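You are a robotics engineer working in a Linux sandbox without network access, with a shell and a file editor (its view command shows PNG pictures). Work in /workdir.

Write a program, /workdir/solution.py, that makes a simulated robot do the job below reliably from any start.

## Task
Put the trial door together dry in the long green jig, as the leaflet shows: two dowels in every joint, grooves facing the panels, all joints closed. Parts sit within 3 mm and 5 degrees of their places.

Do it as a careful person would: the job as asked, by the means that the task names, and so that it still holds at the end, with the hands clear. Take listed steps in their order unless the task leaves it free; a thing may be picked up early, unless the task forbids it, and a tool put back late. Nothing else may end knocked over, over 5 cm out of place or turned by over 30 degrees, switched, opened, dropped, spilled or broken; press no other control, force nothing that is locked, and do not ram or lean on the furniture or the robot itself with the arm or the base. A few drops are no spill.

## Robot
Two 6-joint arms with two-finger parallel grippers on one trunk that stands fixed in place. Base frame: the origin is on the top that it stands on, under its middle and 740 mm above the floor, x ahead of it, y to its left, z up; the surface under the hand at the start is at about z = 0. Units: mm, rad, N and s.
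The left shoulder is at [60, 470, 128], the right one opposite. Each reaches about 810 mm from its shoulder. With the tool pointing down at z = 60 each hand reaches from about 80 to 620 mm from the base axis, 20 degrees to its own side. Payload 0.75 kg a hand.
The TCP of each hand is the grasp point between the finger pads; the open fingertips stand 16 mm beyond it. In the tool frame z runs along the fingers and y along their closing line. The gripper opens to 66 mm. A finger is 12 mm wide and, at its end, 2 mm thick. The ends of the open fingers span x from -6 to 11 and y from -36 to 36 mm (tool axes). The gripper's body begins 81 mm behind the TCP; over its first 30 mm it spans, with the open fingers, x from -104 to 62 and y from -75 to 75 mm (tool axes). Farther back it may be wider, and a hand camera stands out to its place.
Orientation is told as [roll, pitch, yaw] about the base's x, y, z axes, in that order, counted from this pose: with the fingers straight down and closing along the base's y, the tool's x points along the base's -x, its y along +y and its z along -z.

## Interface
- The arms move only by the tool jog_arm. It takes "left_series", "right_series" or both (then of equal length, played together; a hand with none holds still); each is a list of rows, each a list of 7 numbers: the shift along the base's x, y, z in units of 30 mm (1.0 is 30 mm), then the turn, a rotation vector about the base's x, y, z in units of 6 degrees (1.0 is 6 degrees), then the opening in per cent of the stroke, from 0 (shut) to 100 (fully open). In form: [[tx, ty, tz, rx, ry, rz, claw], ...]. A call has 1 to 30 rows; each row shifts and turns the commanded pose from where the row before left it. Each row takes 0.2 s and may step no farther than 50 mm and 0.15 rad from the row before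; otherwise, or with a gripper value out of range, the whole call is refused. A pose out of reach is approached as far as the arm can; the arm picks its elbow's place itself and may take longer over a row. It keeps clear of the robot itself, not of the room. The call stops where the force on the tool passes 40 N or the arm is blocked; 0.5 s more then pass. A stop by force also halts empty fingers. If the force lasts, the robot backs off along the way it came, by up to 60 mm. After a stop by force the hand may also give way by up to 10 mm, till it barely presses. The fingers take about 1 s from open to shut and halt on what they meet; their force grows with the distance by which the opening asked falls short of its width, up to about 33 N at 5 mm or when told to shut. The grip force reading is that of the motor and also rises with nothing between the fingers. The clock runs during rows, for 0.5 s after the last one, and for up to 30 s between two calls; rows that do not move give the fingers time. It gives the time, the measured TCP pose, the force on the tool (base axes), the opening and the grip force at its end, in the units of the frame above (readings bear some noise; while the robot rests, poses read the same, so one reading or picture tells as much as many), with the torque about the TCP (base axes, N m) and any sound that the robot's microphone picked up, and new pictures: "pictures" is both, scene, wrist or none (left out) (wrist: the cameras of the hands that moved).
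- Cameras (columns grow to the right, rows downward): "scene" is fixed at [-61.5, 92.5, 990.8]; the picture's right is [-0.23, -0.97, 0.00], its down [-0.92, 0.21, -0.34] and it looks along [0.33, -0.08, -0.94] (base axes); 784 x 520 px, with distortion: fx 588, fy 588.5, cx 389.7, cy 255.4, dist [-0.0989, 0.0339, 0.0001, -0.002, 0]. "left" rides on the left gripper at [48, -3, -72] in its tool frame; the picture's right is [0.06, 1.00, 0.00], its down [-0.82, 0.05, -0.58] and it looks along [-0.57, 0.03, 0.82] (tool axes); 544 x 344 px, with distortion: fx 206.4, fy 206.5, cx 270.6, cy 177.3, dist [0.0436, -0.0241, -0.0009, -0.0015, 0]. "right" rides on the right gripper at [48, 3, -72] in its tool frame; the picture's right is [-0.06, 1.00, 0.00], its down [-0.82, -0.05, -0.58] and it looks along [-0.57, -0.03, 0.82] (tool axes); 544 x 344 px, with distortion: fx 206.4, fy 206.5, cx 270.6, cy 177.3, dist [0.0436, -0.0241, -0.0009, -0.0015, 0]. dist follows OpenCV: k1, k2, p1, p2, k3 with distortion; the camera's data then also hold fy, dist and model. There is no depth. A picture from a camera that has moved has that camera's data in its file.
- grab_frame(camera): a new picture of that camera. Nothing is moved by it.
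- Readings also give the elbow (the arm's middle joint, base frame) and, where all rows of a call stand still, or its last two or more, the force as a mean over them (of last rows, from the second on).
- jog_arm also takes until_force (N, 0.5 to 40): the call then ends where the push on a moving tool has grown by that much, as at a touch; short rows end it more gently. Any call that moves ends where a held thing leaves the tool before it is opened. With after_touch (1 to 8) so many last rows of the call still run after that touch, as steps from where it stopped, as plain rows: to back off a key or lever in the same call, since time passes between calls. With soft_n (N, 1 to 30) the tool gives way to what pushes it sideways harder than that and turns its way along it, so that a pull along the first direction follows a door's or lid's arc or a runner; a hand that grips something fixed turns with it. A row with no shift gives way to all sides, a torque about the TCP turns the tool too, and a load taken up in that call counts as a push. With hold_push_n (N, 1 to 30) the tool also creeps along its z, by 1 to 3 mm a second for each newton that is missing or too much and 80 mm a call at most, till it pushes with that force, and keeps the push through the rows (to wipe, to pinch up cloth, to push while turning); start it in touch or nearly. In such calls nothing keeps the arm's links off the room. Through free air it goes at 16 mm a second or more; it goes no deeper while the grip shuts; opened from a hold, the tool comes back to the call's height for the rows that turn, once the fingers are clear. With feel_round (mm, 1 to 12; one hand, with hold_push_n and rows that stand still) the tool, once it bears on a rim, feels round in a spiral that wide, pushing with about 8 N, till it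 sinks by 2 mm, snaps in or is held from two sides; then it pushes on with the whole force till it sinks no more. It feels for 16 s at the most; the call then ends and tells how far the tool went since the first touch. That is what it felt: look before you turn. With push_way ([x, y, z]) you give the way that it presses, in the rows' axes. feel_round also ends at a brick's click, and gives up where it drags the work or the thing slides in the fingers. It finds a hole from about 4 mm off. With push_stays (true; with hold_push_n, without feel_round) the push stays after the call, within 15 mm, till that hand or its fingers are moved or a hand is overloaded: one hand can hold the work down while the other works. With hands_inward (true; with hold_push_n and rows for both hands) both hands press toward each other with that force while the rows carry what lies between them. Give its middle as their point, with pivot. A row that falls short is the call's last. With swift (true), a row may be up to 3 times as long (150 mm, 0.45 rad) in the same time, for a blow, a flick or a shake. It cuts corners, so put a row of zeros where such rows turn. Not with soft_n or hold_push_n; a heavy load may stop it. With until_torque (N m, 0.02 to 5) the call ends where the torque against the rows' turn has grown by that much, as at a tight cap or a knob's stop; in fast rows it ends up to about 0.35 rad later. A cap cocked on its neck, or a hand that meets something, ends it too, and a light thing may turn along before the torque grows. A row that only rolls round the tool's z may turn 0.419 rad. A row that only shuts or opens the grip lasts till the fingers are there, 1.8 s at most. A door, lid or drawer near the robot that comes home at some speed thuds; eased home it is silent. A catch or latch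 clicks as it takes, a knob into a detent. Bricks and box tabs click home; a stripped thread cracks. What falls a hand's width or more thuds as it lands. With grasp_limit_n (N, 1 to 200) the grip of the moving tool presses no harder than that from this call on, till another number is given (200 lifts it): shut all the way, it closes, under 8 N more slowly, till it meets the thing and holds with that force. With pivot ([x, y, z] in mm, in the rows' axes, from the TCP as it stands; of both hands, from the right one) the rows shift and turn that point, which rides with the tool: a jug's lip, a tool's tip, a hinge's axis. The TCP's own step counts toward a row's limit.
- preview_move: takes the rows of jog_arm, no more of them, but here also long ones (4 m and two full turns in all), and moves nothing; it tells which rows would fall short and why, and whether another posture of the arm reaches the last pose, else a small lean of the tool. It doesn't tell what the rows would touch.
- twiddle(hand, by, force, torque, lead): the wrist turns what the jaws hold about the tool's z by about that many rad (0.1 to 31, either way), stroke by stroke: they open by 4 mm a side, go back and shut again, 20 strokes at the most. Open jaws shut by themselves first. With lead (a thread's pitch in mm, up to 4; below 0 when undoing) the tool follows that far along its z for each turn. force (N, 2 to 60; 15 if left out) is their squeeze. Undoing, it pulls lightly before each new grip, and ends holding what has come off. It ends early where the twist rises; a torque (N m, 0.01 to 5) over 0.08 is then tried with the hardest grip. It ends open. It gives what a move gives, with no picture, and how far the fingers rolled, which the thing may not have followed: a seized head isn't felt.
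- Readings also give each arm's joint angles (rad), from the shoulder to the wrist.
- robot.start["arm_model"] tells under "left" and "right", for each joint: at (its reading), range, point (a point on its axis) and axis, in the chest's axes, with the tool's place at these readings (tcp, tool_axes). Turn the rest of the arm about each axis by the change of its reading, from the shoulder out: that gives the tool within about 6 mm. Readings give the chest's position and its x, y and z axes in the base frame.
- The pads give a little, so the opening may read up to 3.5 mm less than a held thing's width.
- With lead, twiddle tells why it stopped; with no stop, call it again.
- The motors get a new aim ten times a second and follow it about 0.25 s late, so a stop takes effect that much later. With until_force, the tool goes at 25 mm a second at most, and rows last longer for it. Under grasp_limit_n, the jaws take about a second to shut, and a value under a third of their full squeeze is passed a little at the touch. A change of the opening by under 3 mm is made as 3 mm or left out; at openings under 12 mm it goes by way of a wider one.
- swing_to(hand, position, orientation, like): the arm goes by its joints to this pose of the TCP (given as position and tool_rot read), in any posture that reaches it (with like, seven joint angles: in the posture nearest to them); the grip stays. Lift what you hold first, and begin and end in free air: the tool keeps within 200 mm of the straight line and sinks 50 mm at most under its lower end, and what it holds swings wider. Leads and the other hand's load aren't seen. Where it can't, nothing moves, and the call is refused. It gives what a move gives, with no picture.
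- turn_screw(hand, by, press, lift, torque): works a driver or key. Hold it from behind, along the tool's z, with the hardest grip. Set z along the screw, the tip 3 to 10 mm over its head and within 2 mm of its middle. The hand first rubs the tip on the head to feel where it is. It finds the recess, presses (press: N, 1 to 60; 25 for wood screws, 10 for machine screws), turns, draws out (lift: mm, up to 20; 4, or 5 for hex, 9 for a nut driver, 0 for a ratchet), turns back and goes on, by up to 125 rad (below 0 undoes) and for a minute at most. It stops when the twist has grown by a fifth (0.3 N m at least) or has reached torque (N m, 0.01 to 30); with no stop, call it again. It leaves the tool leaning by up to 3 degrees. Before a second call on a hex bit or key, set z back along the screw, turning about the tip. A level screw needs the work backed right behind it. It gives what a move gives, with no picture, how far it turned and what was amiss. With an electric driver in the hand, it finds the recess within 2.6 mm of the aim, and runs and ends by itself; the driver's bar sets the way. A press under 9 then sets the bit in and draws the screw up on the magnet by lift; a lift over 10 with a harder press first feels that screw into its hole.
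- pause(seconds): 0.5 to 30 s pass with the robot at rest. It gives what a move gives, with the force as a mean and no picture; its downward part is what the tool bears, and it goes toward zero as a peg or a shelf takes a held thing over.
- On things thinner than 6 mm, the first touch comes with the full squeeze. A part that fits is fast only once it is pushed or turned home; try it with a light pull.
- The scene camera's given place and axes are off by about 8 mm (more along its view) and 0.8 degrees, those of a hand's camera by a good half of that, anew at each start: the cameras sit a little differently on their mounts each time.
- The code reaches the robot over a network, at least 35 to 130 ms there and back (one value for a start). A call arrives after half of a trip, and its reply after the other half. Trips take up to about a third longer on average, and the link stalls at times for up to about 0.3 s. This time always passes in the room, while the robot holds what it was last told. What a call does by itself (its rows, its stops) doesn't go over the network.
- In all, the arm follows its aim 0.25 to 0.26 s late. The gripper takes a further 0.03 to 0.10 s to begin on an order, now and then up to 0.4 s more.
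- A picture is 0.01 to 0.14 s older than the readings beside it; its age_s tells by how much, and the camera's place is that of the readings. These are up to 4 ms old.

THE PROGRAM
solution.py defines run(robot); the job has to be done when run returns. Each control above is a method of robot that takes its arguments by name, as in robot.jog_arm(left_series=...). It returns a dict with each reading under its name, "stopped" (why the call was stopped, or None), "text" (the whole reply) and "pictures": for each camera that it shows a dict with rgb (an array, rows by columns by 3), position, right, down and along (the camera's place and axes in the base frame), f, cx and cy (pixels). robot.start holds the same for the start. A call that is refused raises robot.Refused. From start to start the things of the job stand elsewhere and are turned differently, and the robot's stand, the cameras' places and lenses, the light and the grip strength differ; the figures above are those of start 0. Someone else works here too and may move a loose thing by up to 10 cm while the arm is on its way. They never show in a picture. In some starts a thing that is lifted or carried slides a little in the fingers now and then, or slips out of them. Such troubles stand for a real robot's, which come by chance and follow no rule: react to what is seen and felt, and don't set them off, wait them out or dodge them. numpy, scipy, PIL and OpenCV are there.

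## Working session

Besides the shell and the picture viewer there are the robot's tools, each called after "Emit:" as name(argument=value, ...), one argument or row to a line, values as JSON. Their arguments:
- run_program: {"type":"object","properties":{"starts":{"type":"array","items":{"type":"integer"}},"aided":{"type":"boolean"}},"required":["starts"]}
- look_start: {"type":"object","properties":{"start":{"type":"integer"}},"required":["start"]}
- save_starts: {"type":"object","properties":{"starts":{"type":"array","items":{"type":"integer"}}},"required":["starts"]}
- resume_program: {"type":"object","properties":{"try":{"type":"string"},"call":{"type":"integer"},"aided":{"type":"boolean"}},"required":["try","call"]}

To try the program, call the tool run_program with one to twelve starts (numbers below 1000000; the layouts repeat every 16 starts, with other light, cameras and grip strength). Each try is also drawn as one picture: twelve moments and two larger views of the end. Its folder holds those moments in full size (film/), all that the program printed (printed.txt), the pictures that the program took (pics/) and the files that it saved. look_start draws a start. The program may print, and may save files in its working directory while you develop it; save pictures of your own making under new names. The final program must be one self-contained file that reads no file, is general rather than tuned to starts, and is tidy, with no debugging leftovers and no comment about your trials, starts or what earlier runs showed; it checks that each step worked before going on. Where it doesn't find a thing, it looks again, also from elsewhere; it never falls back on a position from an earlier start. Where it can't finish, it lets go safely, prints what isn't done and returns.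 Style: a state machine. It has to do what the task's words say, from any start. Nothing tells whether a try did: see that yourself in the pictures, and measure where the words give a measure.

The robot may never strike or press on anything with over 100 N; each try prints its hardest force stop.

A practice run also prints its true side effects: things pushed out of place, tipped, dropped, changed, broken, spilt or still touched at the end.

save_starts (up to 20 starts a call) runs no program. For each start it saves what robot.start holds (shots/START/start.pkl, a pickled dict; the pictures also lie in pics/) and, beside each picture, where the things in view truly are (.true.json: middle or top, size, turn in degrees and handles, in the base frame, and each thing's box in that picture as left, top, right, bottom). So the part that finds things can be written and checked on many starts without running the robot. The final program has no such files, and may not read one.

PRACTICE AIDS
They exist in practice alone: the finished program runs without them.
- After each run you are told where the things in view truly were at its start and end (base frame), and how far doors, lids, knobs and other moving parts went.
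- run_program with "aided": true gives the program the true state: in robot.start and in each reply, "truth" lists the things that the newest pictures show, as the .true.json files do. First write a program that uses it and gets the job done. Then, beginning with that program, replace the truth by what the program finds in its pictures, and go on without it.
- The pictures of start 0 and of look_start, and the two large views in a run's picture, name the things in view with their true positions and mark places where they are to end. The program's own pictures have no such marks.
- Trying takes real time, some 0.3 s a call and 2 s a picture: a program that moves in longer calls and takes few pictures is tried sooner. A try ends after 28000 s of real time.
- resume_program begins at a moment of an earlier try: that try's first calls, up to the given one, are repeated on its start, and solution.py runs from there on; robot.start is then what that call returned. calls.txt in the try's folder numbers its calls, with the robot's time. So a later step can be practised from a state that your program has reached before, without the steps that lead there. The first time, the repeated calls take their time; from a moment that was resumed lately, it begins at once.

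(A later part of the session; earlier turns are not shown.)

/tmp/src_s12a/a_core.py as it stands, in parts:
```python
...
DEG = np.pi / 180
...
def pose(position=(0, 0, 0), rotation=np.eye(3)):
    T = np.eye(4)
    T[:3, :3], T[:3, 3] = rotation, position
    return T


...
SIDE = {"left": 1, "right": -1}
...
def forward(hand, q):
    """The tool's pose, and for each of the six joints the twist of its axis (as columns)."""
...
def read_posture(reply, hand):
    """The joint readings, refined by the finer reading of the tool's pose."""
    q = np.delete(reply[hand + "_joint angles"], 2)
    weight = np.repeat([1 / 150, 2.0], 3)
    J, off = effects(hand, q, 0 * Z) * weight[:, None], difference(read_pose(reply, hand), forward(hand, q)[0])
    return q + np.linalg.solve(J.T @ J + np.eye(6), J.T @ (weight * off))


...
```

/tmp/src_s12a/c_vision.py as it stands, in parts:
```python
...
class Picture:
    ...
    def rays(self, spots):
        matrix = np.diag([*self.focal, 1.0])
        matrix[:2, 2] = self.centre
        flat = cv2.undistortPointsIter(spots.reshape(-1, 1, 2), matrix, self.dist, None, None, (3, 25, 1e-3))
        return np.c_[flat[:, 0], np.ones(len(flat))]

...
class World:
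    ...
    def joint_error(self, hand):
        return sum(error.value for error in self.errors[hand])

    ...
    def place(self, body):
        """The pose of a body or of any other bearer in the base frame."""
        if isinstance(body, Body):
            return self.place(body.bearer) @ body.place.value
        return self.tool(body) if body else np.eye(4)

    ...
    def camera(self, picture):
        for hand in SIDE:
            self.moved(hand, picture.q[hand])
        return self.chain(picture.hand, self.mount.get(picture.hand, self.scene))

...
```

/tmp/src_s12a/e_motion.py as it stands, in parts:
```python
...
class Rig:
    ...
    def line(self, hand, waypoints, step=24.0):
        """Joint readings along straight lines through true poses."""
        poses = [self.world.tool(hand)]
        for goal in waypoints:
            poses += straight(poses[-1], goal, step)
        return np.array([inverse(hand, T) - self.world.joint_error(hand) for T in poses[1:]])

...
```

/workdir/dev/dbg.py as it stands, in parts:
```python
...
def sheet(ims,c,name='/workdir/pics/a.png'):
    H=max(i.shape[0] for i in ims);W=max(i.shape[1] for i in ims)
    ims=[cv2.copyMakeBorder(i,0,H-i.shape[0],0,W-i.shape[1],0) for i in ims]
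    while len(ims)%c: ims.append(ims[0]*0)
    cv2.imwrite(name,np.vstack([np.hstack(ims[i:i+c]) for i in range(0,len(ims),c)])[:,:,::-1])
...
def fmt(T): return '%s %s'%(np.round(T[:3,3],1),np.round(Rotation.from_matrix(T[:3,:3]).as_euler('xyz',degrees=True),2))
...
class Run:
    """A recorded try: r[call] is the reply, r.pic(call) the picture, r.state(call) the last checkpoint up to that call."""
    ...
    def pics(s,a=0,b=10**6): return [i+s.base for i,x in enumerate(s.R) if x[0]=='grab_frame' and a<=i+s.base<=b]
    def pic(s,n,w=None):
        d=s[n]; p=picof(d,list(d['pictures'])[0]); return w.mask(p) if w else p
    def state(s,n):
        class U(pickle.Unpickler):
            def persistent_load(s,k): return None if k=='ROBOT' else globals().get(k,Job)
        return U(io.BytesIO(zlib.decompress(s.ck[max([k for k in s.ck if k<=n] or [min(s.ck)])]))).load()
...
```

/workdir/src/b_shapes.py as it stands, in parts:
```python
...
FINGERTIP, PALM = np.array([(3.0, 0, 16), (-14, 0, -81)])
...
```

View /workdir/runs/038_start27/film.png

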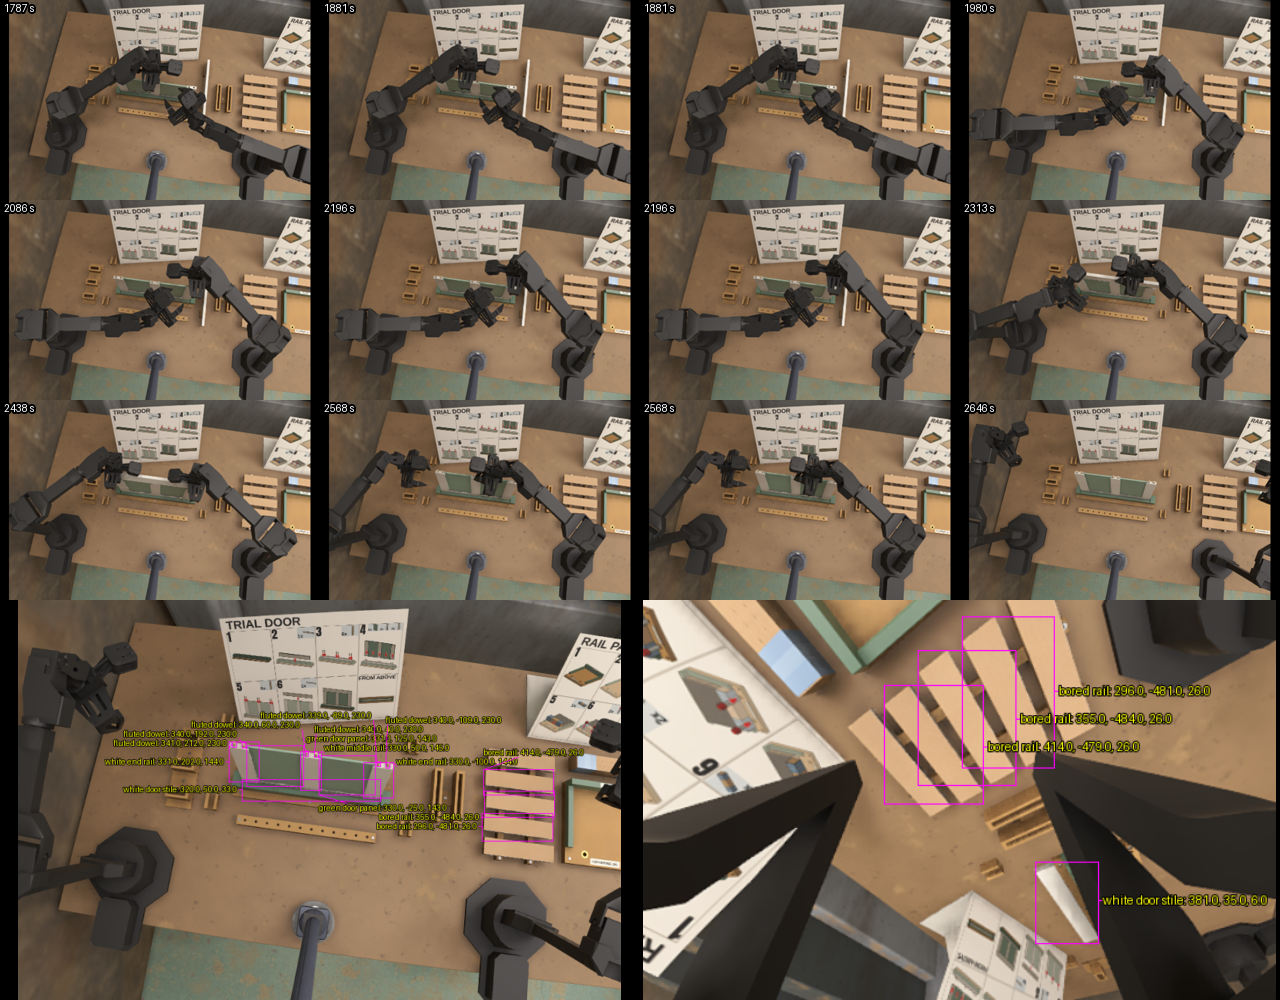

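```bash
cd /workdir && cat dev/sh.py; python3 - <<'EOF'
exec(open('/workdir/dev/dbg.py').read())
r=Run('038_start27')
print([(n,list(r[n]['pictures'])[0][0]) for n in r.pics(1060,1135)])
for n in range(1065,1160):
    d=r[n]
    if d['call']=='jog_arm':
        j=r.state(n+2); w=j.world
        print(n,*[ '%s %s q=%s'%(h[0],fmt(forward(h,read_posture(d,h)+w.joint_error(h))[0]@pose(PALM,np.diag([-1.,1,-1]))),(read_posture(d,h)/DEG).round(1)) for h in SIDE])
EOF
```

```text
"""sh.py run cols scale call... : overlays of the world as it stood after each picture (call suffixed r = raw)"""
exec(open('/workdir/dev/dbg.py').read()); exec(open('/workdir/dev/x0.py').read())
r=Run(sys.argv[1]); ims=[]; sc=float(sys.argv[3])
for a in sys.argv[4:]:
    a,*c=a.split(':'); n=int(a.rstrip('r')); p=r.pic(n)
    if a.endswith('r'): im=cv2.resize(p.rgb,None,fx=sc,fy=sc,interpolation=cv2.INTER_CUBIC)
    else:
        s=r.state(n); w=getattr(s,'w',None) or s.world; w.mask(p); im=overlay(w,p,sc)
    if c: c=list(map(int,c[0].split(','))); im=crop(im,c[:2],c[2:],sc)
    ims.append(label(im,n))
sheet(ims,int(sys.argv[2]))
[(1063, 'l'), (1064, 'r'), (1072, 'l'), (1073, 'r'), (1083, 'l'), (1084, 'r'), (1087, 'l'), (1088, 'r'), (1090, 'l'), (1091, 'r'), (1093, 'l'), (1094, 'r'), (1096, 'l'), (1097, 'r'), (1099, 'l'), (1100, 'r'), (1102, 'l'), (1103, 'r'), (1105, 'l'), (1106, 'r'), (1108, 'l'), (1109, 'r'), (1111, 'l'), (1112, 'r'), (1114, 'l'), (1115, 'r'), (1117, 'l'), (1118, 'r'), (1120, 'l'), (1121, 'r'), (1123, 'l'), (1124, 'r'), (1126, 'l'), (1127, 'r'), (1129, 'l'), (1130, 'r'), (1132, 'l'), (1133, 'r'), (1135, 'l')]
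1065 l [319.8 217.5 297.2] [  0.11  -9.8  -90.34] q=[ 38.9  -3.7  97.5  10.6  79.5 -54.7] r [ 315.1 -183.3  309.7] [ -0.25 -32.73  89.63] q=[ 40.4  -5.1 101.6  25.5  61.9 -56.2]
1066 l [320.8 198.6 296.2] [  0.62  -3.15 -90.06] q=[ 42.9   0.3  92.3   4.9  84.2 -49.7] r [ 315.1 -183.3  309.7] [ -0.25 -32.73  89.63] q=[ 40.4  -5.1 101.6  25.5  61.9 -56.2]
1067 l [319.9 198.7 296. ] [  0.73  -3.32 -90.12] q=[ 42.9   0.1  92.6   4.9  84.  -49.7] r [ 315.1 -183.3  309.7] [ -0.25 -32.73  89.63] q=[ 40.4  -5.1 101.6  25.5  61.9 -56.2]
1068 l [318.6 198.8 295.9] [  0.24  -2.8  -90.23] q=[ 43.1   0.2  92.5   4.9  84.7 -49.6] r [ 315.1 -183.3  309.8] [ -0.26 -32.73  89.63] q=[ 40.4  -5.1 101.6  25.5  61.9 -56.2]
1069 l [319.7 198.2 296.3] [  0.3   -3.53 -90.13] q=[ 42.9   0.2  92.5   5.4  84.2 -49.8] r [ 315.1 -183.3  309.7] [ -0.25 -32.73  89.63] q=[ 40.4  -5.1 101.6  25.5  61.9 -56.2]
1070 l [319.7 198.2 296.3] [  0.46  -3.61 -90.14] q=[ 42.9   0.2  92.6   5.3  84.  -49.8] r [ 315.1 -183.3  309.8] [ -0.26 -32.73  89.63] q=[ 40.4  -5.1 101.6  25.5  61.9 -56.2]
1071 l [319.7 198.2 295.8] [  0.46  -3.58 -90.11] q=[ 42.9   0.2  92.6   5.3  84.  -49.8] r [ 315.  -183.3  309.9] [ -0.27 -32.74  89.63] q=[ 40.4  -5.1 101.6  25.5  61.9 -56.2]
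1074 l [319.2 198.4 295.8] [  0.96  -3.82 -90.23] q=[ 43.   -0.1  92.9   5.1  83.4 -49.8] r [ 315.  -183.3  309.9] [ -0.27 -32.74  89.63] q=[ 40.4  -5.1 101.6  25.5  61.9 -56.2]
1075 l [321.5 198.2 295.7] [  0.9   -3.84 -90.02] q=[ 42.7   0.2  92.5   5.2  83.4 -49.8] r [ 315.  -183.3  309.9] [ -0.27 -32.74  89.63] q=[ 40.4  -5.1 101.6  25.5  61.9 -56.2]
1076 l [321.6 198.2 295.6] [  0.91  -3.81 -90.02] q=[ 42.7   0.2  92.5   5.2  83.4 -49.8] r [ 317.5 -115.7  294.7] [-0.43 -9.4  89.75] q=[ 52.1  10.2  81.1   3.9  79.3 -37.5]
1077 l [322.9 199.6 295.2] [  0.97  -3.61 -89.72] q=[ 42.5   0.3  92.6   5.   83.5 -49.7] r [319.4 -98.9 295.3] [-0.9  -2.78 89.09] q=[ 54.5  15.3  73.3  -0.8  86.9 -34. ]
1078 l [322.9 199.5 295.2] [  0.97  -3.61 -89.73] q=[ 42.5   0.3  92.6   5.   83.5 -49.7] r [319.2 -98.7 295.4] [-0.8  -2.88 89.14] q=[ 54.5  15.2  73.3  -0.6  86.9 -34. ]
1079 l [322.9 199.5 295.2] [  0.97  -3.61 -89.73] q=[ 42.5   0.3  92.6   5.   83.5 -49.7] r [319.2 -98.7 295.2] [-0.93 -2.68 89.11] q=[ 54.6  15.3  73.3  -0.9  87.  -33.9]
1080 l [322.9 199.5 295.2] [  0.97  -3.61 -89.73] q=[ 42.5   0.3  92.6   5.   83.5 -49.7] r [319.  -98.6 295.3] [-0.82 -2.78 89.15] q=[ 54.6  15.3  73.3  -0.7  87.  -34. ]
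1081 l [322.9 199.5 295.2] [  0.97  -3.61 -89.73] q=[ 42.5   0.3  92.6   5.   83.5 -49.7] r [318.9 -98.6 295.3] [-0.8  -2.79 89.15] q=[ 54.6  15.3  73.3  -0.7  87.  -34. ]
1082 l [322.9 199.5 295.2] [  0.97  -3.61 -89.73] q=[ 42.5   0.3  92.6   5.   83.5 -49.7] r [318.8 -98.7 296.3] [-0.93 -2.88 89.17] q=[ 54.6  15.3  73.3  -0.7  87.  -34. ]
1085 l [322.9 199.4 295.2] [  0.97  -3.62 -89.73] q=[ 42.5   0.3  92.6   5.   83.5 -49.7] r [318.6 -98.5 296.3] [-0.86 -2.94 89.13] q=[ 54.6  15.3  73.3  -0.6  87.  -33.9]
1086 l [322.6 199.1 295.1] [  0.89  -3.61 -89.72] q=[ 42.6   0.3  92.5   5.   83.5 -49.7] r [319.9 -98.9 296.1] [-0.95 -2.65 89.07] q=[ 54.5  15.5  73.   -0.9  87.2 -34. ]
1089 l [320.8 198.9 295. ] [ -0.39  -3.81 -89.46] q=[ 42.5   0.4  92.5   6.1  84.3 -49.6] r [318.8 -99.3 295.8] [-0.   -2.49 88.98] q=[ 54.4  15.5  73.   -0.2  87.9 -34. ]
1092 l [319.6 198.6 293.9] [ -1.41  -3.6  -89.35] q=[ 42.4   0.6  92.4   6.6  85.  -49.6] r [317.4 -99.5 295.7] [ 0.68 -2.38 89.  ] q=[ 54.4  15.5  73.    0.3  88.4 -34. ]
1095 l [320.9 198.9 293.6] [ -1.99  -3.43 -89.24] q=[ 42.2   0.9  92.1   6.9  85.6 -49.7] r [318.2 -99.1 295.2] [ 0.7  -2.27 88.91] q=[ 54.3  15.8  72.7   0.3  88.5 -33.9]
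1098 l [321.4 199.3 292.9] [ -3.21  -3.35 -89.07] q=[ 41.8   1.3  91.7   7.7  86.5 -50. ] r [318.2 -98.9 295.5] [ 1.26 -2.23 88.72] q=[ 54.2  16.   72.4   0.7  89.  -33.8]
1101 l [322.6 199.  292.7] [ -4.53  -3.69 -88.81] q=[ 41.4   1.8  91.2   8.8  87.2 -50.2] r [318.1 -99.2 295.3] [ 1.89 -1.83 88.54] q=[ 54.2  16.2  72.1   1.   89.8 -33.7]
1104 l [322.7 199.  292.4] [ -5.25  -3.62 -88.81] q=[ 41.2   2.   91.    9.3  87.8 -50.4] r [317.  -99.1 295.2] [ 2.46 -1.61 88.5 ] q=[ 54.2  16.3  72.    1.3  90.3 -33.6]
1107 l [323.6 199.5 292.1] [ -6.46  -3.65 -88.94] q=[ 40.8   2.5  90.6  10.1  88.7 -51. ] r [317.2 -98.5 294.9] [ 2.7  -1.44 88.7 ] q=[ 54.2  16.5  71.6   1.4  90.6 -33.8]
1110 l [324.8 199.7 291.7] [ -8.    -3.82 -88.98] q=[ 40.3   3.   90.1  11.2  89.8 -51.5] r [317.1 -98.3 294.9] [ 3.01 -0.95 88.84] q=[ 54.2  16.8  71.2   1.4  91.4 -33.9]
1113 l [325.8 200.1 291. ] [ -9.46  -4.06 -89.17] q=[ 39.8   3.5  89.7  12.4  90.7 -52.3] r [316.4 -98.  294.5] [ 3.22 -0.13 88.86] q=[ 54.4  17.1  70.8   1.1  92.3 -33.7]
1116 l [326.5 200.3 290.9] [ -9.71  -4.32 -89.31] q=[ 39.6   3.6  89.6  12.7  90.7 -52.7] r [316.5 -98.  294.5] [ 3.3   0.18 88.76] q=[ 54.4  17.3  70.5   1.   92.6 -33.6]
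1119 l [328.8 200.7 290.6] [-10.81  -4.8  -89.46] q=[ 39.    4.1  89.2  13.7  91.4 -53.4] r [317.7 -97.8 294.3] [ 3.55  0.47 88.37] q=[ 54.3  17.6  70.1   1.   93.1 -33.3]
1122 l [330.6 201.  290.3] [-12.21  -5.35 -89.56] q=[ 38.4   4.7  88.7  14.9  92.2 -54.2] r [317.  -97.8 294.2] [ 4.22  0.88 88.3 ] q=[ 54.3  17.8  69.8   1.4  93.9 -33.1]
1125 l [333.9 201.5 289.7] [-13.61  -6.34 -89.59] q=[ 37.5   5.3  88.2  16.5  92.7 -55.2] r [316.7 -98.2 294.2] [ 4.45  1.56 88.32] q=[ 54.3  18.1  69.4   1.2  94.8 -33.1]
1128 l [335.7 201.6 289.6] [-13.95  -6.59 -89.82] q=[ 37.2   5.6  87.8  16.8  93.  -55.8] r [317.1 -98.2 294.1] [ 4.65  1.56 88.22] q=[ 54.3  18.2  69.3   1.4  94.9 -33. ]
1131 l [338.9 202.5 289.2] [-15.02  -7.04 -89.86] q=[ 36.6   6.2  87.2  17.7  93.7 -56.5] r [319.2 -98.  294.1] [ 4.93  1.83 88.07] q=[ 54.   18.6  68.6   1.4  95.5 -33. ]
1134 l [341.3 202.9 288.7] [-16.25  -7.75 -89.68] q=[ 35.9   6.8  86.8  18.9  94.3 -57.1] r [320.3 -98.3 294. ] [ 5.64  1.95 87.87] q=[ 53.8  19.   68.1   2.   96.1 -33. ]
1137 l [344.2 202.5 288. ] [-17.88  -8.73 -89.62] q=[ 35.2   7.6  86.2  20.6  95.1 -57.9] r [321.7 -99.2 293.8] [ 6.67  2.2  87.63] q=[ 53.4  19.3  67.6   2.7  97.1 -33. ]
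1140 l [345.5 202.5 288. ] [-18.18  -8.83 -89.62] q=[ 35.    7.9  85.9  20.8  95.4 -58.1] r [323.1 -99.4 293.7] [ 7.05  2.1  87.46] q=[ 53.1  19.5  67.4   3.   97.3 -33.1]
1143 l [347.7 203.1 287.2] [-19.68  -9.7  -90.07] q=[ 34.4   8.5  85.4  22.1  96.3 -59.3] r [324.6 -99.8 293.6] [ 8.16  1.76 87.15] q=[ 52.7  19.8  67.    4.1  97.7 -33.1]
1146 l [349.2 203.2 285.9] [-21.65 -10.65 -90.09] q=[ 33.8   9.3  85.   23.8  97.3 -60.1] r [ 325.4 -100.1  293.2] [ 9.51  1.42 86.89] q=[ 52.2  20.1  66.8   5.4  98.1 -33.1]
1149 l [352.3 204.  284.5] [-23.67 -11.96 -90.19] q=[ 32.9  10.1  84.6  25.8  98.3 -61.4] r [ 328.6 -100.5  292.5] [10.99  0.8  86.64] q=[ 51.5  20.6  66.3   7.   98.6 -33.4]
1152 l [354.2 203.9 284.4] [-24.16 -12.35 -90.28] q=[ 32.6  10.6  84.1  26.2  98.7 -61.8] r [ 330.3 -100.7  292.6] [11.49  0.54 86.54] q=[ 51.2  20.8  66.    7.5  98.8 -33.5]
1155 l [357.2 204.3 282.9] [-26.21 -13.2  -90.07] q=[ 31.9  11.5  83.5  27.8  99.9 -62.5] r [ 332.6 -101.4  292.1] [12.77  0.14 86.27] q=[ 50.6  21.2  65.6   8.8  99.2 -33.7]
1158 l [361.2 204.8 282.6] [-27.93 -14.8  -90.04] q=[ 31.1  12.5  82.8  29.7 100.9 -63.6] r [ 335.3 -101.9  292.5] [13.47 -0.57 86.91] q=[ 50.   21.5  65.1   9.6  99.4 -34.8]
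```

```bash
cd /workdir && python3 dev/sh.py 038_start27 3 1 1063 1064 1087r 1088r 1090r 1091r 1114r 1115r 1132r 1133r 1150r 1151r
```

```text
(no output)
```

View /workdir/pics/a.png

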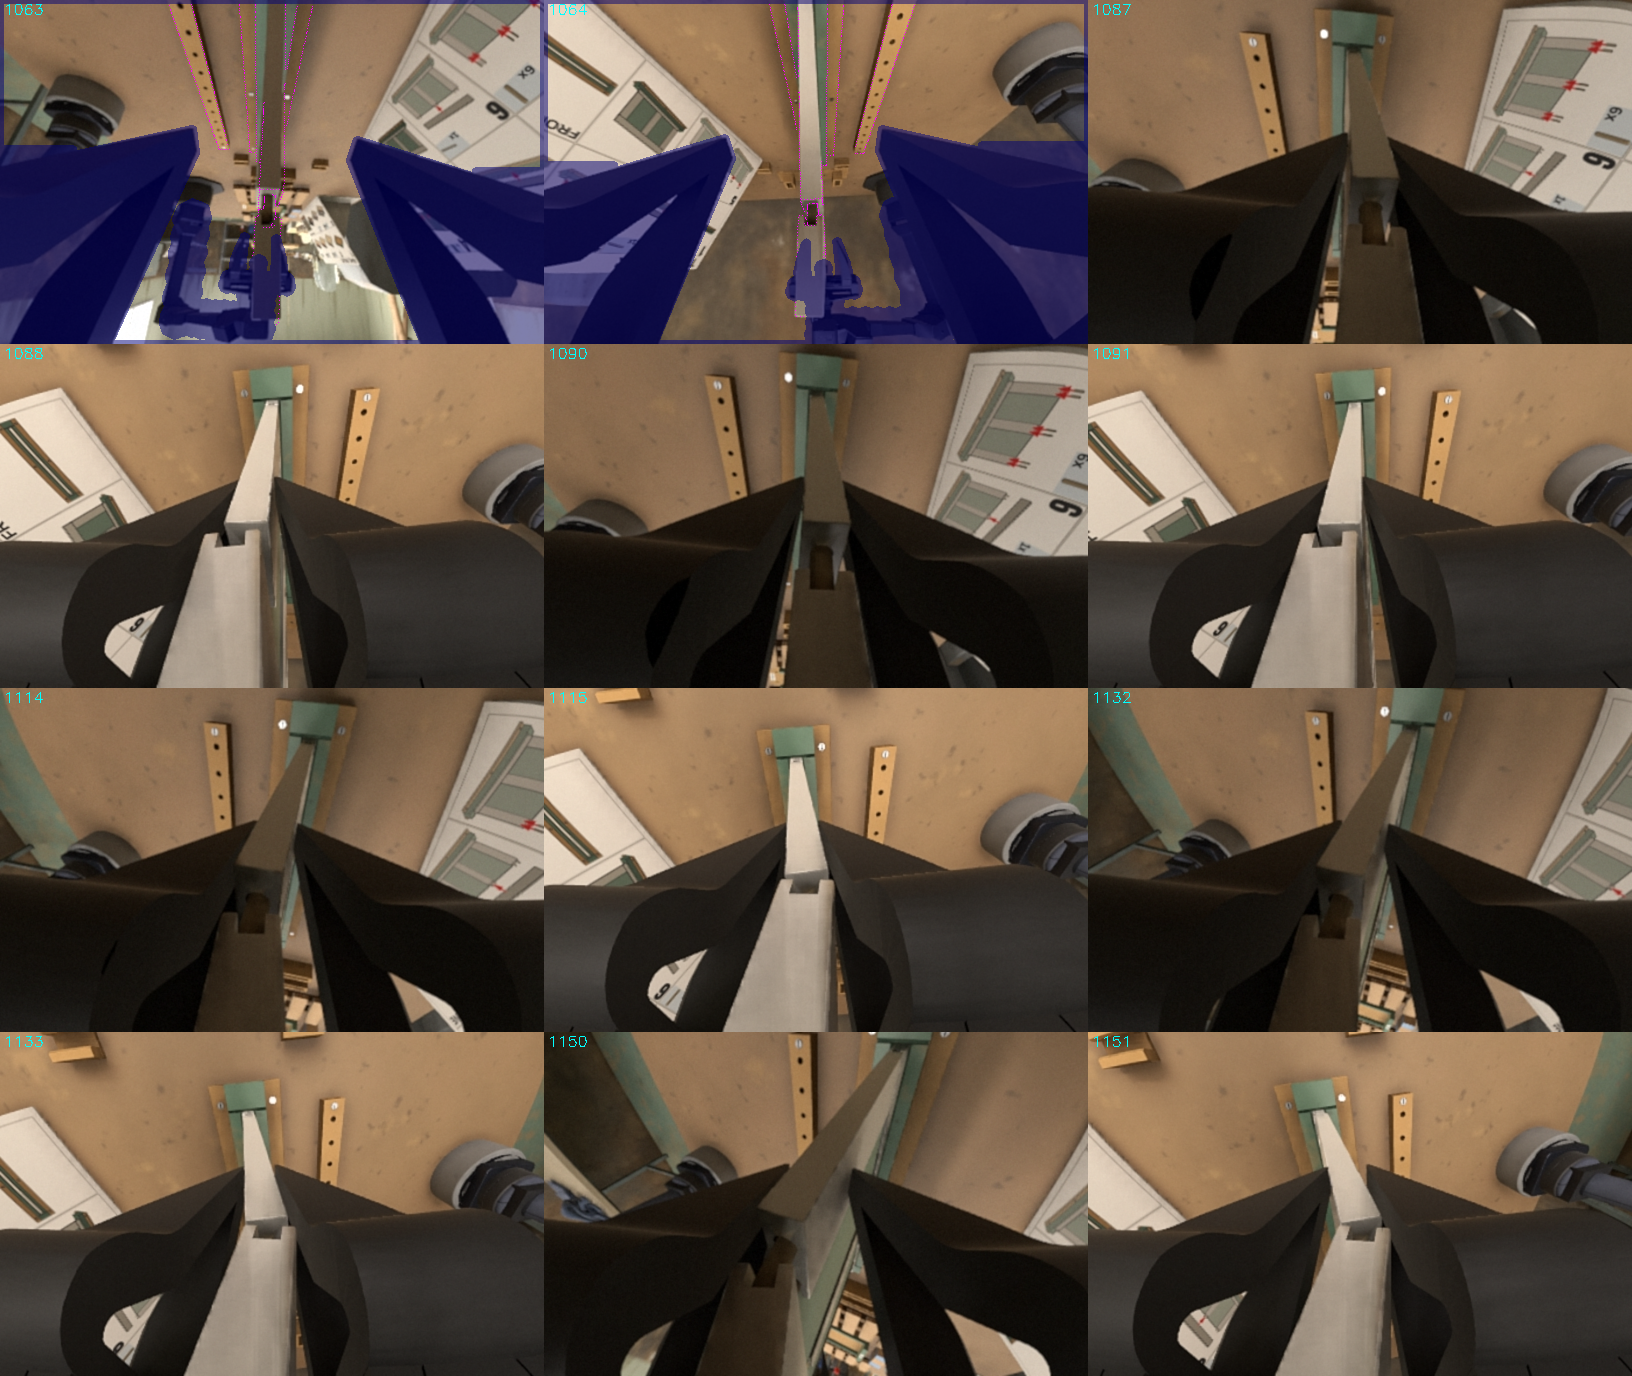

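```bash
cd /workdir && ls runs/038_start27 runs/037_start27 | head -40; grep -n "CHECKPOINT [a-z]\|RESULT\|tops\|watch" runs/037_start27/log.txt | sed -n '22,75p' | cut -c1-170; grep -n "RESULT" runs/033_start27/log.txt | cut -c1-150
```

```text
runs/037_start27:
calls.txt
ck.00
film
film.png
log.txt
pics
printed.txt
rec.00
rec.01
solution.py

runs/038_start27:
calls.txt
ck.00
film
film.png
log.txt
pics
printed.txt
rec.00
solution.py
77:[888] CHECKPOINT hoist dowel in the right stile t=1940
83:[891] CHECKPOINT carry dowel in the right stile t=1944
84:[893]   watch left 180 45 72 12
89:[897] CHECKPOINT poise dowel in the right stile t=1958
107:[910] CHECKPOINT lower dowel in the right stile t=1973
110:[912] CHECKPOINT push dowel in the right stile t=1978
111:[914] CHECKPOINT release dowel in the right stile t=1980
112:[916] CHECKPOINT check dowel in the right stile t=1983
117:[918]   RESULT dowel in the right stile [ 0.17  0.83 16.4  -1.18  0.19  0.01] 0.9 0.6
118:[918] CHECKPOINT press dowel in the right stile t=1983
127:[933] CHECKPOINT check dowel in the right stile t=2036
132:[935]   RESULT dowel in the right stile [ 0.33  0.3   0.34 -0.45  0.51 -0.  ] 0.8 0.3
133:[935] CHECKPOINT choose dowel in the right stile t=2036
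135:[935] CHECKPOINT reach dowel in the right stile t=2036
139:[939] CHECKPOINT grasp dowel in the right stile t=2051
141:[942] CHECKPOINT hoist dowel in the right stile t=2057
146:[945] CHECKPOINT carry dowel in the right stile t=2061
147:[947]   watch left 180 45 72 12
152:[951] CHECKPOINT poise dowel in the right stile t=2074
168:[962] CHECKPOINT lower dowel in the right stile t=2086
172:[965] CHECKPOINT push dowel in the right stile t=2097
173:[967] CHECKPOINT release dowel in the right stile t=2099
174:[969] CHECKPOINT check dowel in the right stile t=2102
178:[971]   RESULT dowel in the right stile [ 0.43  0.48 17.63 -0.45  0.56 -0.01] 0.89 1.0
179:[971] CHECKPOINT press dowel in the right stile t=2102
199:[994] CHECKPOINT revisit dowel in the right stile t=2215
200:[994] CHECKPOINT check dowel in the right stile t=2215
204:[996]   RESULT dowel in the right stile [ 0.14  0.13  3.89 -0.15  0.25 -0.  ] 0.79 -0.3
205:[996] CHECKPOINT press dowel in the right stile t=2215
213:[1008] CHECKPOINT check dowel in the right stile t=2259
217:[1010]   RESULT dowel in the right stile [ 0.24 -0.04  0.44  0.07  0.37 -0.  ] 0.84 -0.3
218:[1010] CHECKPOINT choose dowel in the right stile t=2259
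222:[1010] CHECKPOINT reach top rail t=2259
226:[1014] CHECKPOINT grasp top rail t=2274
228:[1016] CHECKPOINT hoist top rail t=2279
232:[1019]   tops [array([0., 0., 0.]), array([0., 0., 0.]), array([0., 0., 0.])]
234:[1019] CHECKPOINT carry top rail t=2283
235:[1022]   watch left 180 57 60 34
241:[1025]   tops [array([0.93, 0.6 , 0.16]), array([-0.5 , -0.9 ,  0.16]), array([-1.6 ,  0.  , -0.02])]
243:[1025] CHECKPOINT poise top rail t=2300
251:[1029]   tops [array([0.88, 0.64, 0.28]), array([ 0.16, -0.94,  0.14]), array([-2.16, -0.03, -0.02])]
266:[1039]   tops [array([0.92, 0.67, 0.34]), array([-0.14, -0.8 ,  0.18]), array([-2.3 , -0.05, -0.02])]
274:[1043]   tops [array([0.93, 0.72, 0.4 ]), array([ 0.08, -0.87,  0.19]), array([-1.99, -0.08, -0.  ])]
276:[1043] CHECKPOINT lower top rail t=2324
280:[1046] CHECKPOINT push top rail t=2336
286:[1050]   tops [array([3.4 , 2.12, 0.44]), array([ 2.35, -0.96,  0.19]), array([-2.04, -0.11,  0.  ])]
292:[1054] CHECKPOINT release top rail t=2350
293:[1056] CHECKPOINT check top rail t=2353
294:[1056]   watch left 180 57 60 34
295:[1057]   watch right 180 45 72 34
301:[1060]   RESULT top rail [ 1.49 -0.36 11.63  0.49  0.06 -0.06] 0.98 0.8
302:[1060] CHECKPOINT press top rail t=2362
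348:[1132] CHECKPOINT revisit top rail t=2509
349:[1132] CHECKPOINT check top rail t=2509
100:[62]   RESULT bottom rail [-0.13  0.96 -0.3  -0.2  -0.06  0.  ] 0.76
157:[100]   RESULT dowel under the left stile [-0.  0.  0.  0.  0.  0.] 1
209:[137]   RESULT dowel under the left stile [-0. -0.  0.  0.  0.  0.] 1
276:[182]   RESULT dowel under the muntin [-0.  0.  0.  0.  0.  0.] 1
339:[224]   RESULT dowel under the muntin [-0.  0.  0.  0.  0.  0.] 1
401:[266]   RESULT dowel under the right stile [-0.  0.  0.  0.  0.  0.] 1
453:[304]   RESULT dowel under the right stile [-0.  0.  0.  0.  0.  0.] 1
507:[334]   RESULT left stile [-1.57  0.53 13.43 -0.26 -0.59 -0.07] 0.94
522:[349]   RESULT left stile [-0.24 -0.54  0.11  0.08 -0.17 -0.12] 0.93
708:[445]   RESULT left panel [-0.14 -2.64  0.66  0.52 -0.01 -0.06] 0.87
785:[490]   RESULT muntin [-1.55  1.21 15.48 -0.44 -0.54  0.18] 0.89
797:[501]   RESULT muntin [ 0.45  0.    0.11 -0.09  0.07  0.21] 0.88
1027:[615]   RESULT right panel [ 0.17 -2.87  2.16  1.07  0.03 -0.25] 0.91
1072:[640]   RESULT right panel [ 0.66  0.62  0.99  0.21  0.24 -0.06] 0.86
1169:[698]   RESULT right stile [ 0.37  0.59 14.22 -0.29  0.03  0.18] 0.86
1191:[720]   RESULT right stile [-0.66  0.36  0.2  -0.28 -0.3   0.59] 0.72
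1247:[755]   RESULT dowel in the left stile [ 0.08 -0.03  0.    0.08  0.15  0.  ] 1
1314:[798]   RESULT dowel in the left stile [-0.01  0.01  0.   -0.01 -0.04  0.  ] 1
1374:[835]   RESULT dowel in the muntin [ 0.29 -0.18 13.96  0.33  0.32 -0.  ] 1
1381:[843]   RESULT dowel in the muntin [ 0.16 -0.14  0.    0.33  0.32 -0.  ] 1
1448:[883]   RESULT dowel in the muntin [-0.18 -0.04  0.04  0.15 -0.36 -0.01] 1
1510:[923]   RESULT dowel in the right stile [-0.19  0.06  0.04 -0.18 -0.45  0.02] 1
1580:[968]   RESULT dowel in the right stile [ 1.18  0.22 16.55  0.02 -0.5   0.01] 1
1590:[976]   RESULT dowel in the right stile [ 1.18  0.22 16.55  0.02 -0.5   0.01] 1
1597:[984]   RESULT dowel in the right stile [-0.19 -0.04  0.06  0.02 -0.5   0.01] 1
1612:[990]   RESULT left stile [24.26  0.4  -0.35 -0.03  7.39  0.6 ] 0.78
1630:[1002]   RESULT left stile [28.34  0.53 -1.14 -0.07  8.56  0.44] 0.78
1643:[1010]   RESULT left stile [28.89  0.51 -1.15 -0.06  8.7   0.41] 0.7
1655:[1017]   RESULT left stile [29.    0.49 -1.23 -0.05  8.7   0.38] 0.73
1668:[1025]   RESULT left stile [29.2   0.51 -1.35 -0.06  8.74  0.34] 0.76
1682:[1034]   RESULT left stile [29.24  0.52 -1.46 -0.06  8.75  0.31] 0.73
1694:[1041]   RESULT left stile [29.37  0.48 -1.51 -0.04  8.78  0.34] 0.77
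```

```bash
cd /workdir && python3 dev/sh.py 037_start27 2 1.6 1009 1010 1042 1043 1059 1060
```

```text
(no output)
```

View /workdir/pics/a.png

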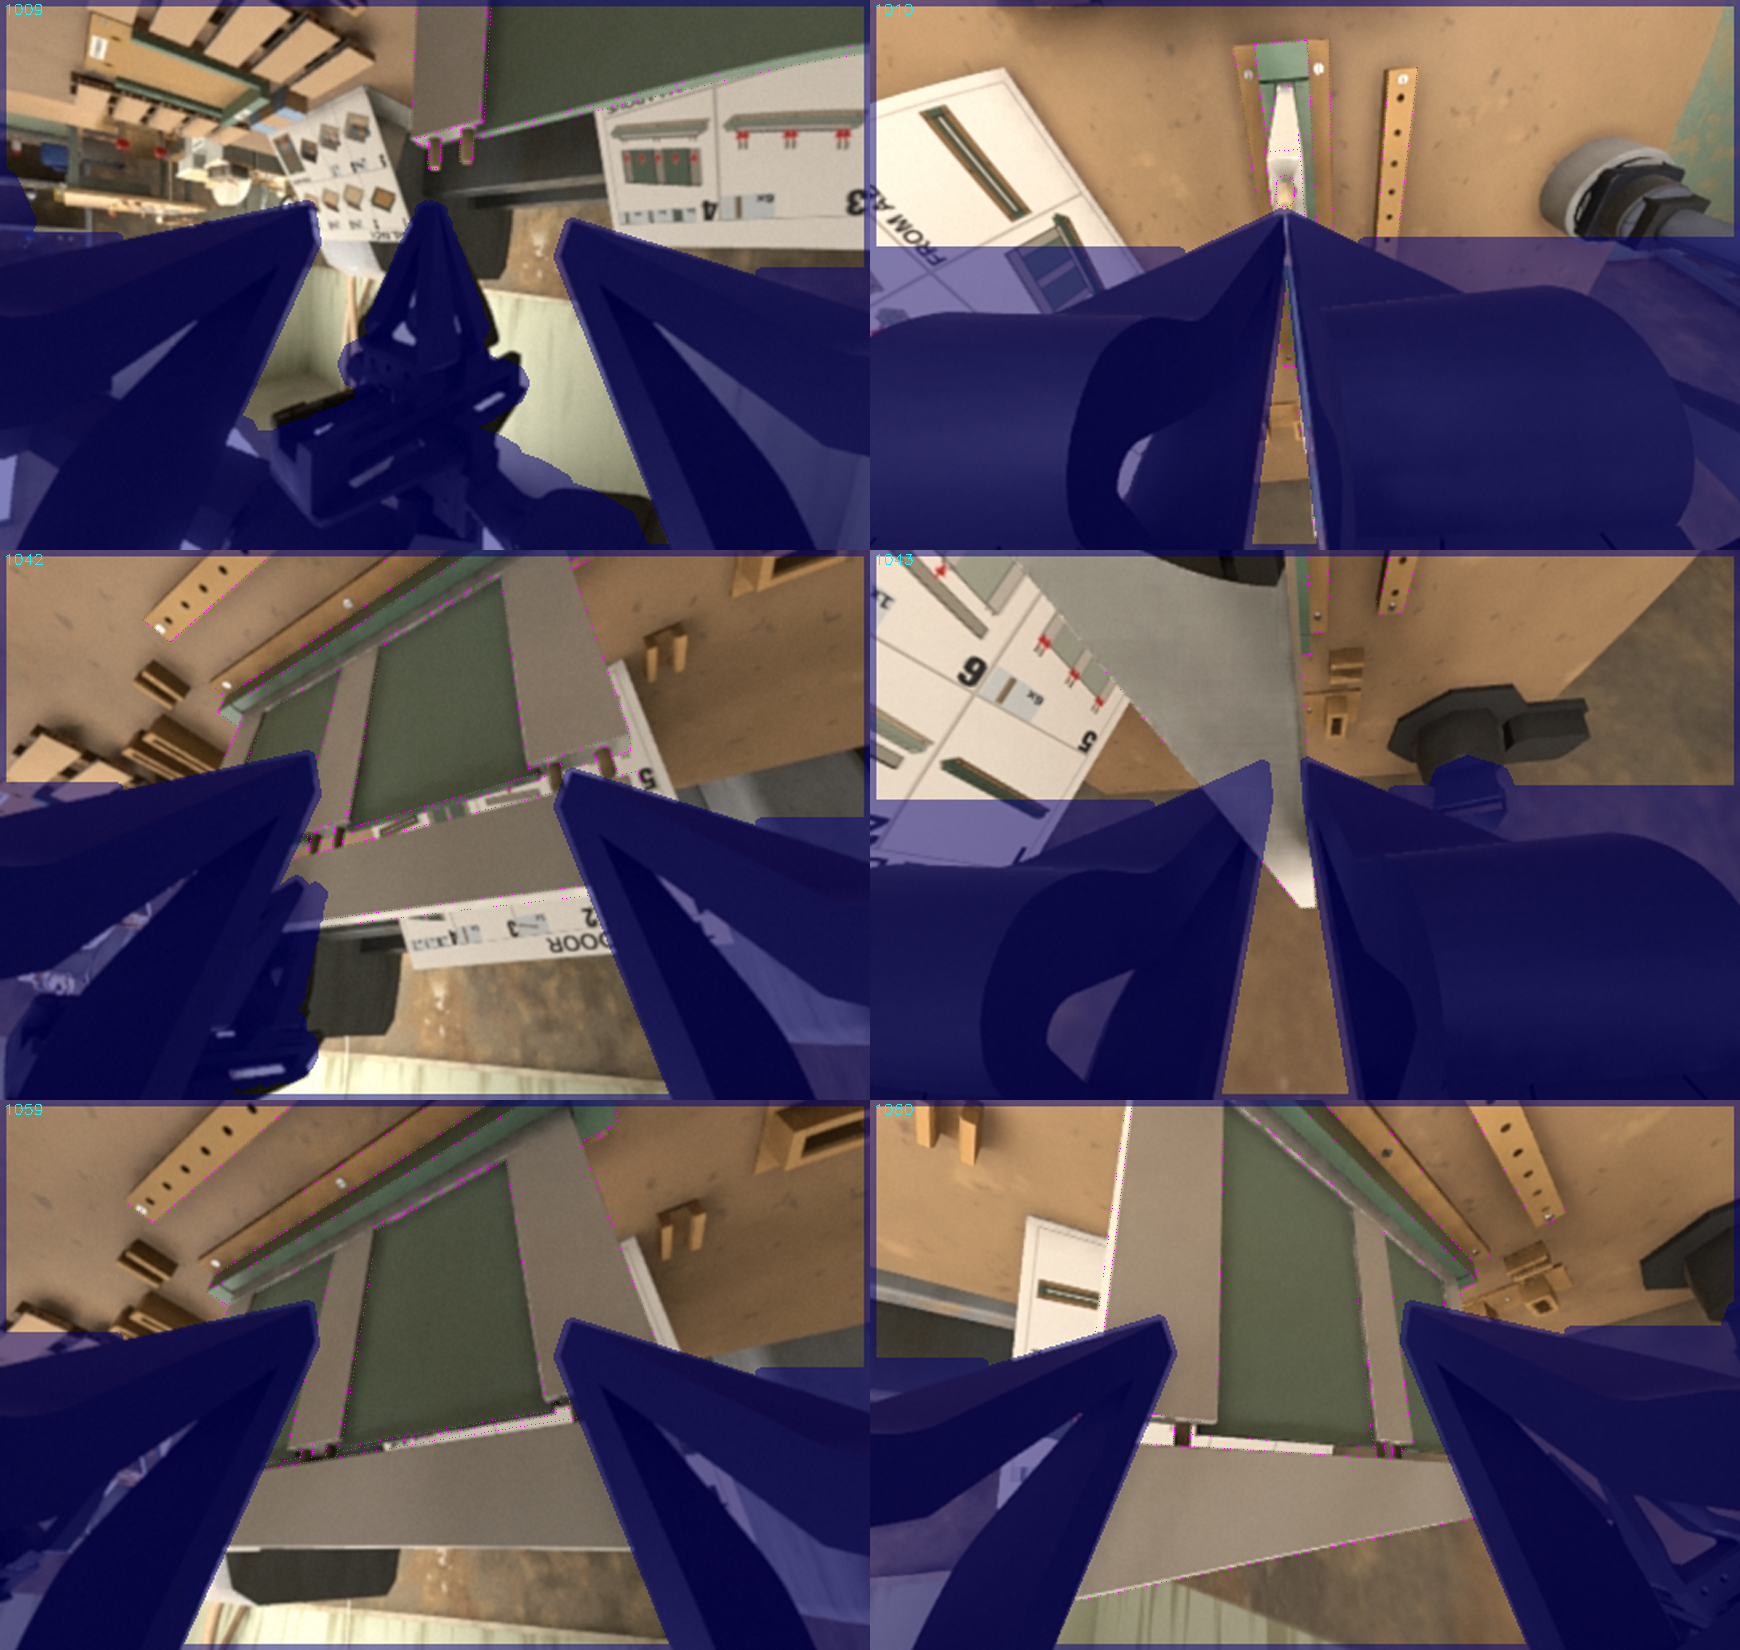

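```bash
cd /workdir && cat > dev/endz.py <<'EOF'
"""endz.py run call...: enlarged crops of the end joint in palm views, brightened, with a pixel grid"""
exec(open('/workdir/dev/dbg.py').read())
r=Run(sys.argv[1]); ims=[]
for n in map(int,sys.argv[2:]):
    p=r.pic(n); x0,y0=225,150; im=p.rgb[y0:y0+110,x0:x0+100].astype(float)
    im=np.uint8(np.clip(im/np.percentile(im,90)*200,0,255)); im=cv2.resize(im,None,fx=4,fy=4,interpolation=cv2.INTER_CUBIC)
    for k in range(0,110,10):
        cv2.putText(im,str(y0+k),(0,k*4+6),0,.35,(0,255,0),1); cv2.line(im,(24,k*4+2),(32,k*4+2),(0,255,0))
    for k in range(5,100,10): cv2.putText(im,str(x0+k),(k*4-8,436),0,.35,(0,255,0),1); cv2.line(im,(k*4+2,418),(k*4+2,426),(0,255,0))
    cv2.putText(im,'%d %s'%(n,p.hand),(300,14),0,.5,(0,255,255),1); ims.append(im)
sheet(ims,4)
EOF
python3 dev/endz.py 038_start27 1072 1087 1099 1120 1084 1088 1100 1121 1132 1133 1144 1145
```

```text
(no output)
```

View /workdir/pics/a.png

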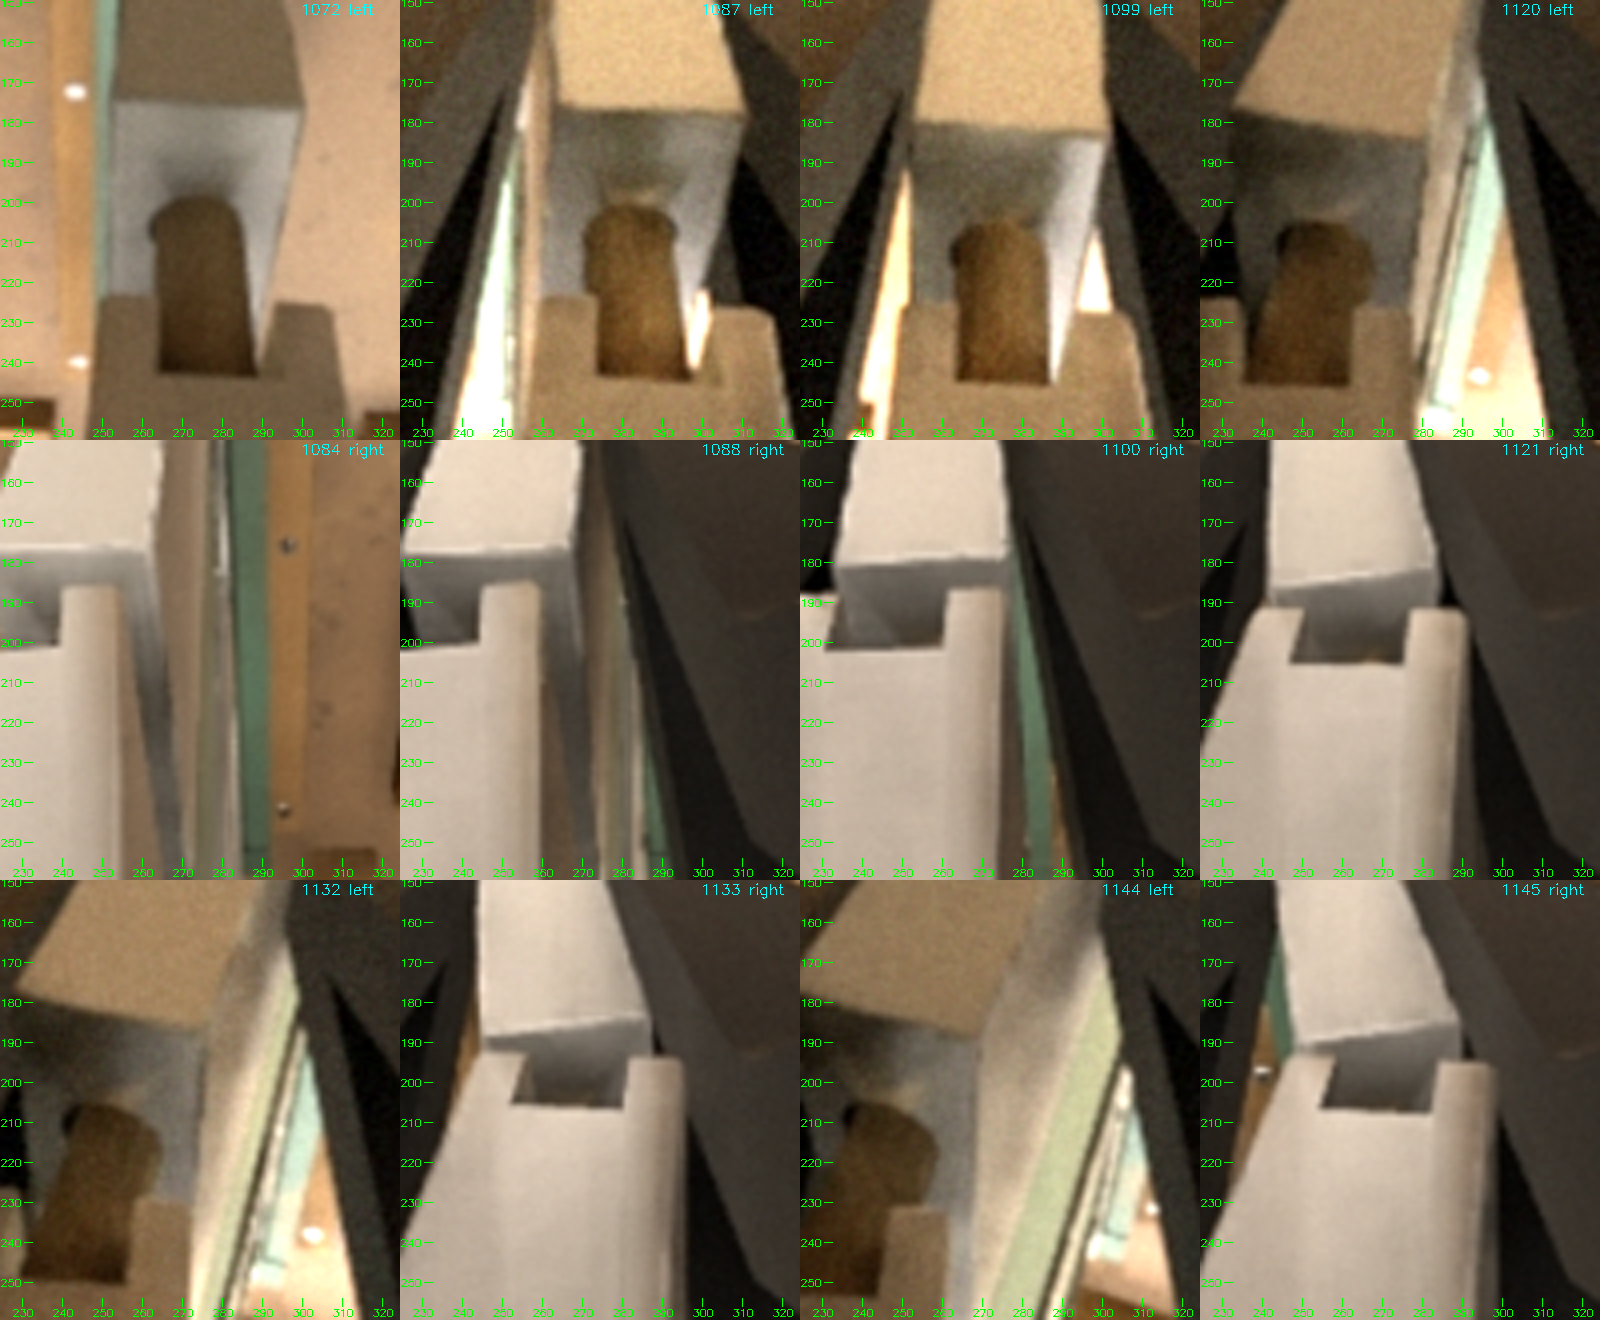

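```bash
cd /workdir && python3 - <<'EOF'
exec(open('/workdir/dev/dbg.py').read())
r=Run('038_start27')
def tri(n,a,b,width,name):
    j=r.state(n); w=j.world; p=r.pic(n); C=w.camera(p)[0]; J=inv(w.place(j.jig))@C
    d=p.rays(np.array([a,b],float))@J[:3,:3].T; e=J[:3,3]
    d=d/-d[:,2:]; t=width/abs(d[0,0]-d[1,0]); P=e+t*d
    print(n,name,'f',p.focal,'eye',e.round(1),'mid',P.mean(0).round(1),'dy/dz',(-d[:,1].mean()).round(2))
tri(1072,(252.5,174.5),(300.5,176.5),12,'L stile top')
tri(1072,(262,223),(292.5,225),6,'L groove bottom')
tri(1072,(249.5,226),(308,228),12,'L rail bottom')
tri(1121,(242,186),(284,181),12,'R stile top')
tri(1088,(224,178.5),(267,176.5),12,'R stile top')
tri(1100,(234,181),(276.5,178.5),12,'R stile top')
tri(1100,(234.5,188),(261.5,186.5),6,'R groove bottom')
tri(1121,(250.5,191),(277,191),6,'R groove bottom')
tri(1121,(237,194),(291.5,194),12,'R rail bottom')
j=r.state(1064); print(fmt(inv(j.world.place(j.jig))@j.world.place(j.part)), fmt(j.world.place(j.jig)))
for h in SIDE: print(fmt(j.world.mount[h].value))
EOF
```

```text
1072 L stile top f [206.4 206.5] eye [ -1.6 200.7 273.2] mid [  2.2 169.3 232.6] dy/dz 0.77
1072 L groove bottom f [206.4 206.5] eye [ -1.6 200.7 273.2] mid [  2.1 168.7 247.2] dy/dz 1.24
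1072 L rail bottom f [206.4 206.5] eye [ -1.6 200.7 273.2] mid [  2.6 166.7 246.3] dy/dz 1.27
1121 R stile top f [206.4 206.5] eye [  -6.  -205.6  280. ] mid [  -4.4 -171.4  232.4] dy/dz -0.72
1088 R stile top f [206.4 206.5] eye [  -2.  -205.9  278.2] mid [   7.6 -171.6  232.6] dy/dz -0.75
1100 R stile top f [206.4 206.5] eye [  -4.6 -206.   278.3] mid [   0.8 -170.8  231.9] dy/dz -0.76
1100 R groove bottom f [206.4 206.5] eye [  -4.6 -206.   278.3] mid [   1.4 -177.   242.7] dy/dz -0.81
1121 R groove bottom f [206.4 206.5] eye [  -6.  -205.6  280. ] mid [  -4.7 -176.7  242.7] dy/dz -0.78
1121 R rail bottom f [206.4 206.5] eye [  -6.  -205.6  280. ] mid [  -4.9 -176.9  244.1] dy/dz -0.8
[  0.5  -0.2 245. ] [0.38 1.97 0.02] [317.   50.8   0.9] [-0.16 -0.26 -0.35]
[ 41.4  -4.5 -62.1] [-35.01   0.12  86.2 ]
[ 42.3   6.8 -67.2] [-34.59   0.26  93.36]
```

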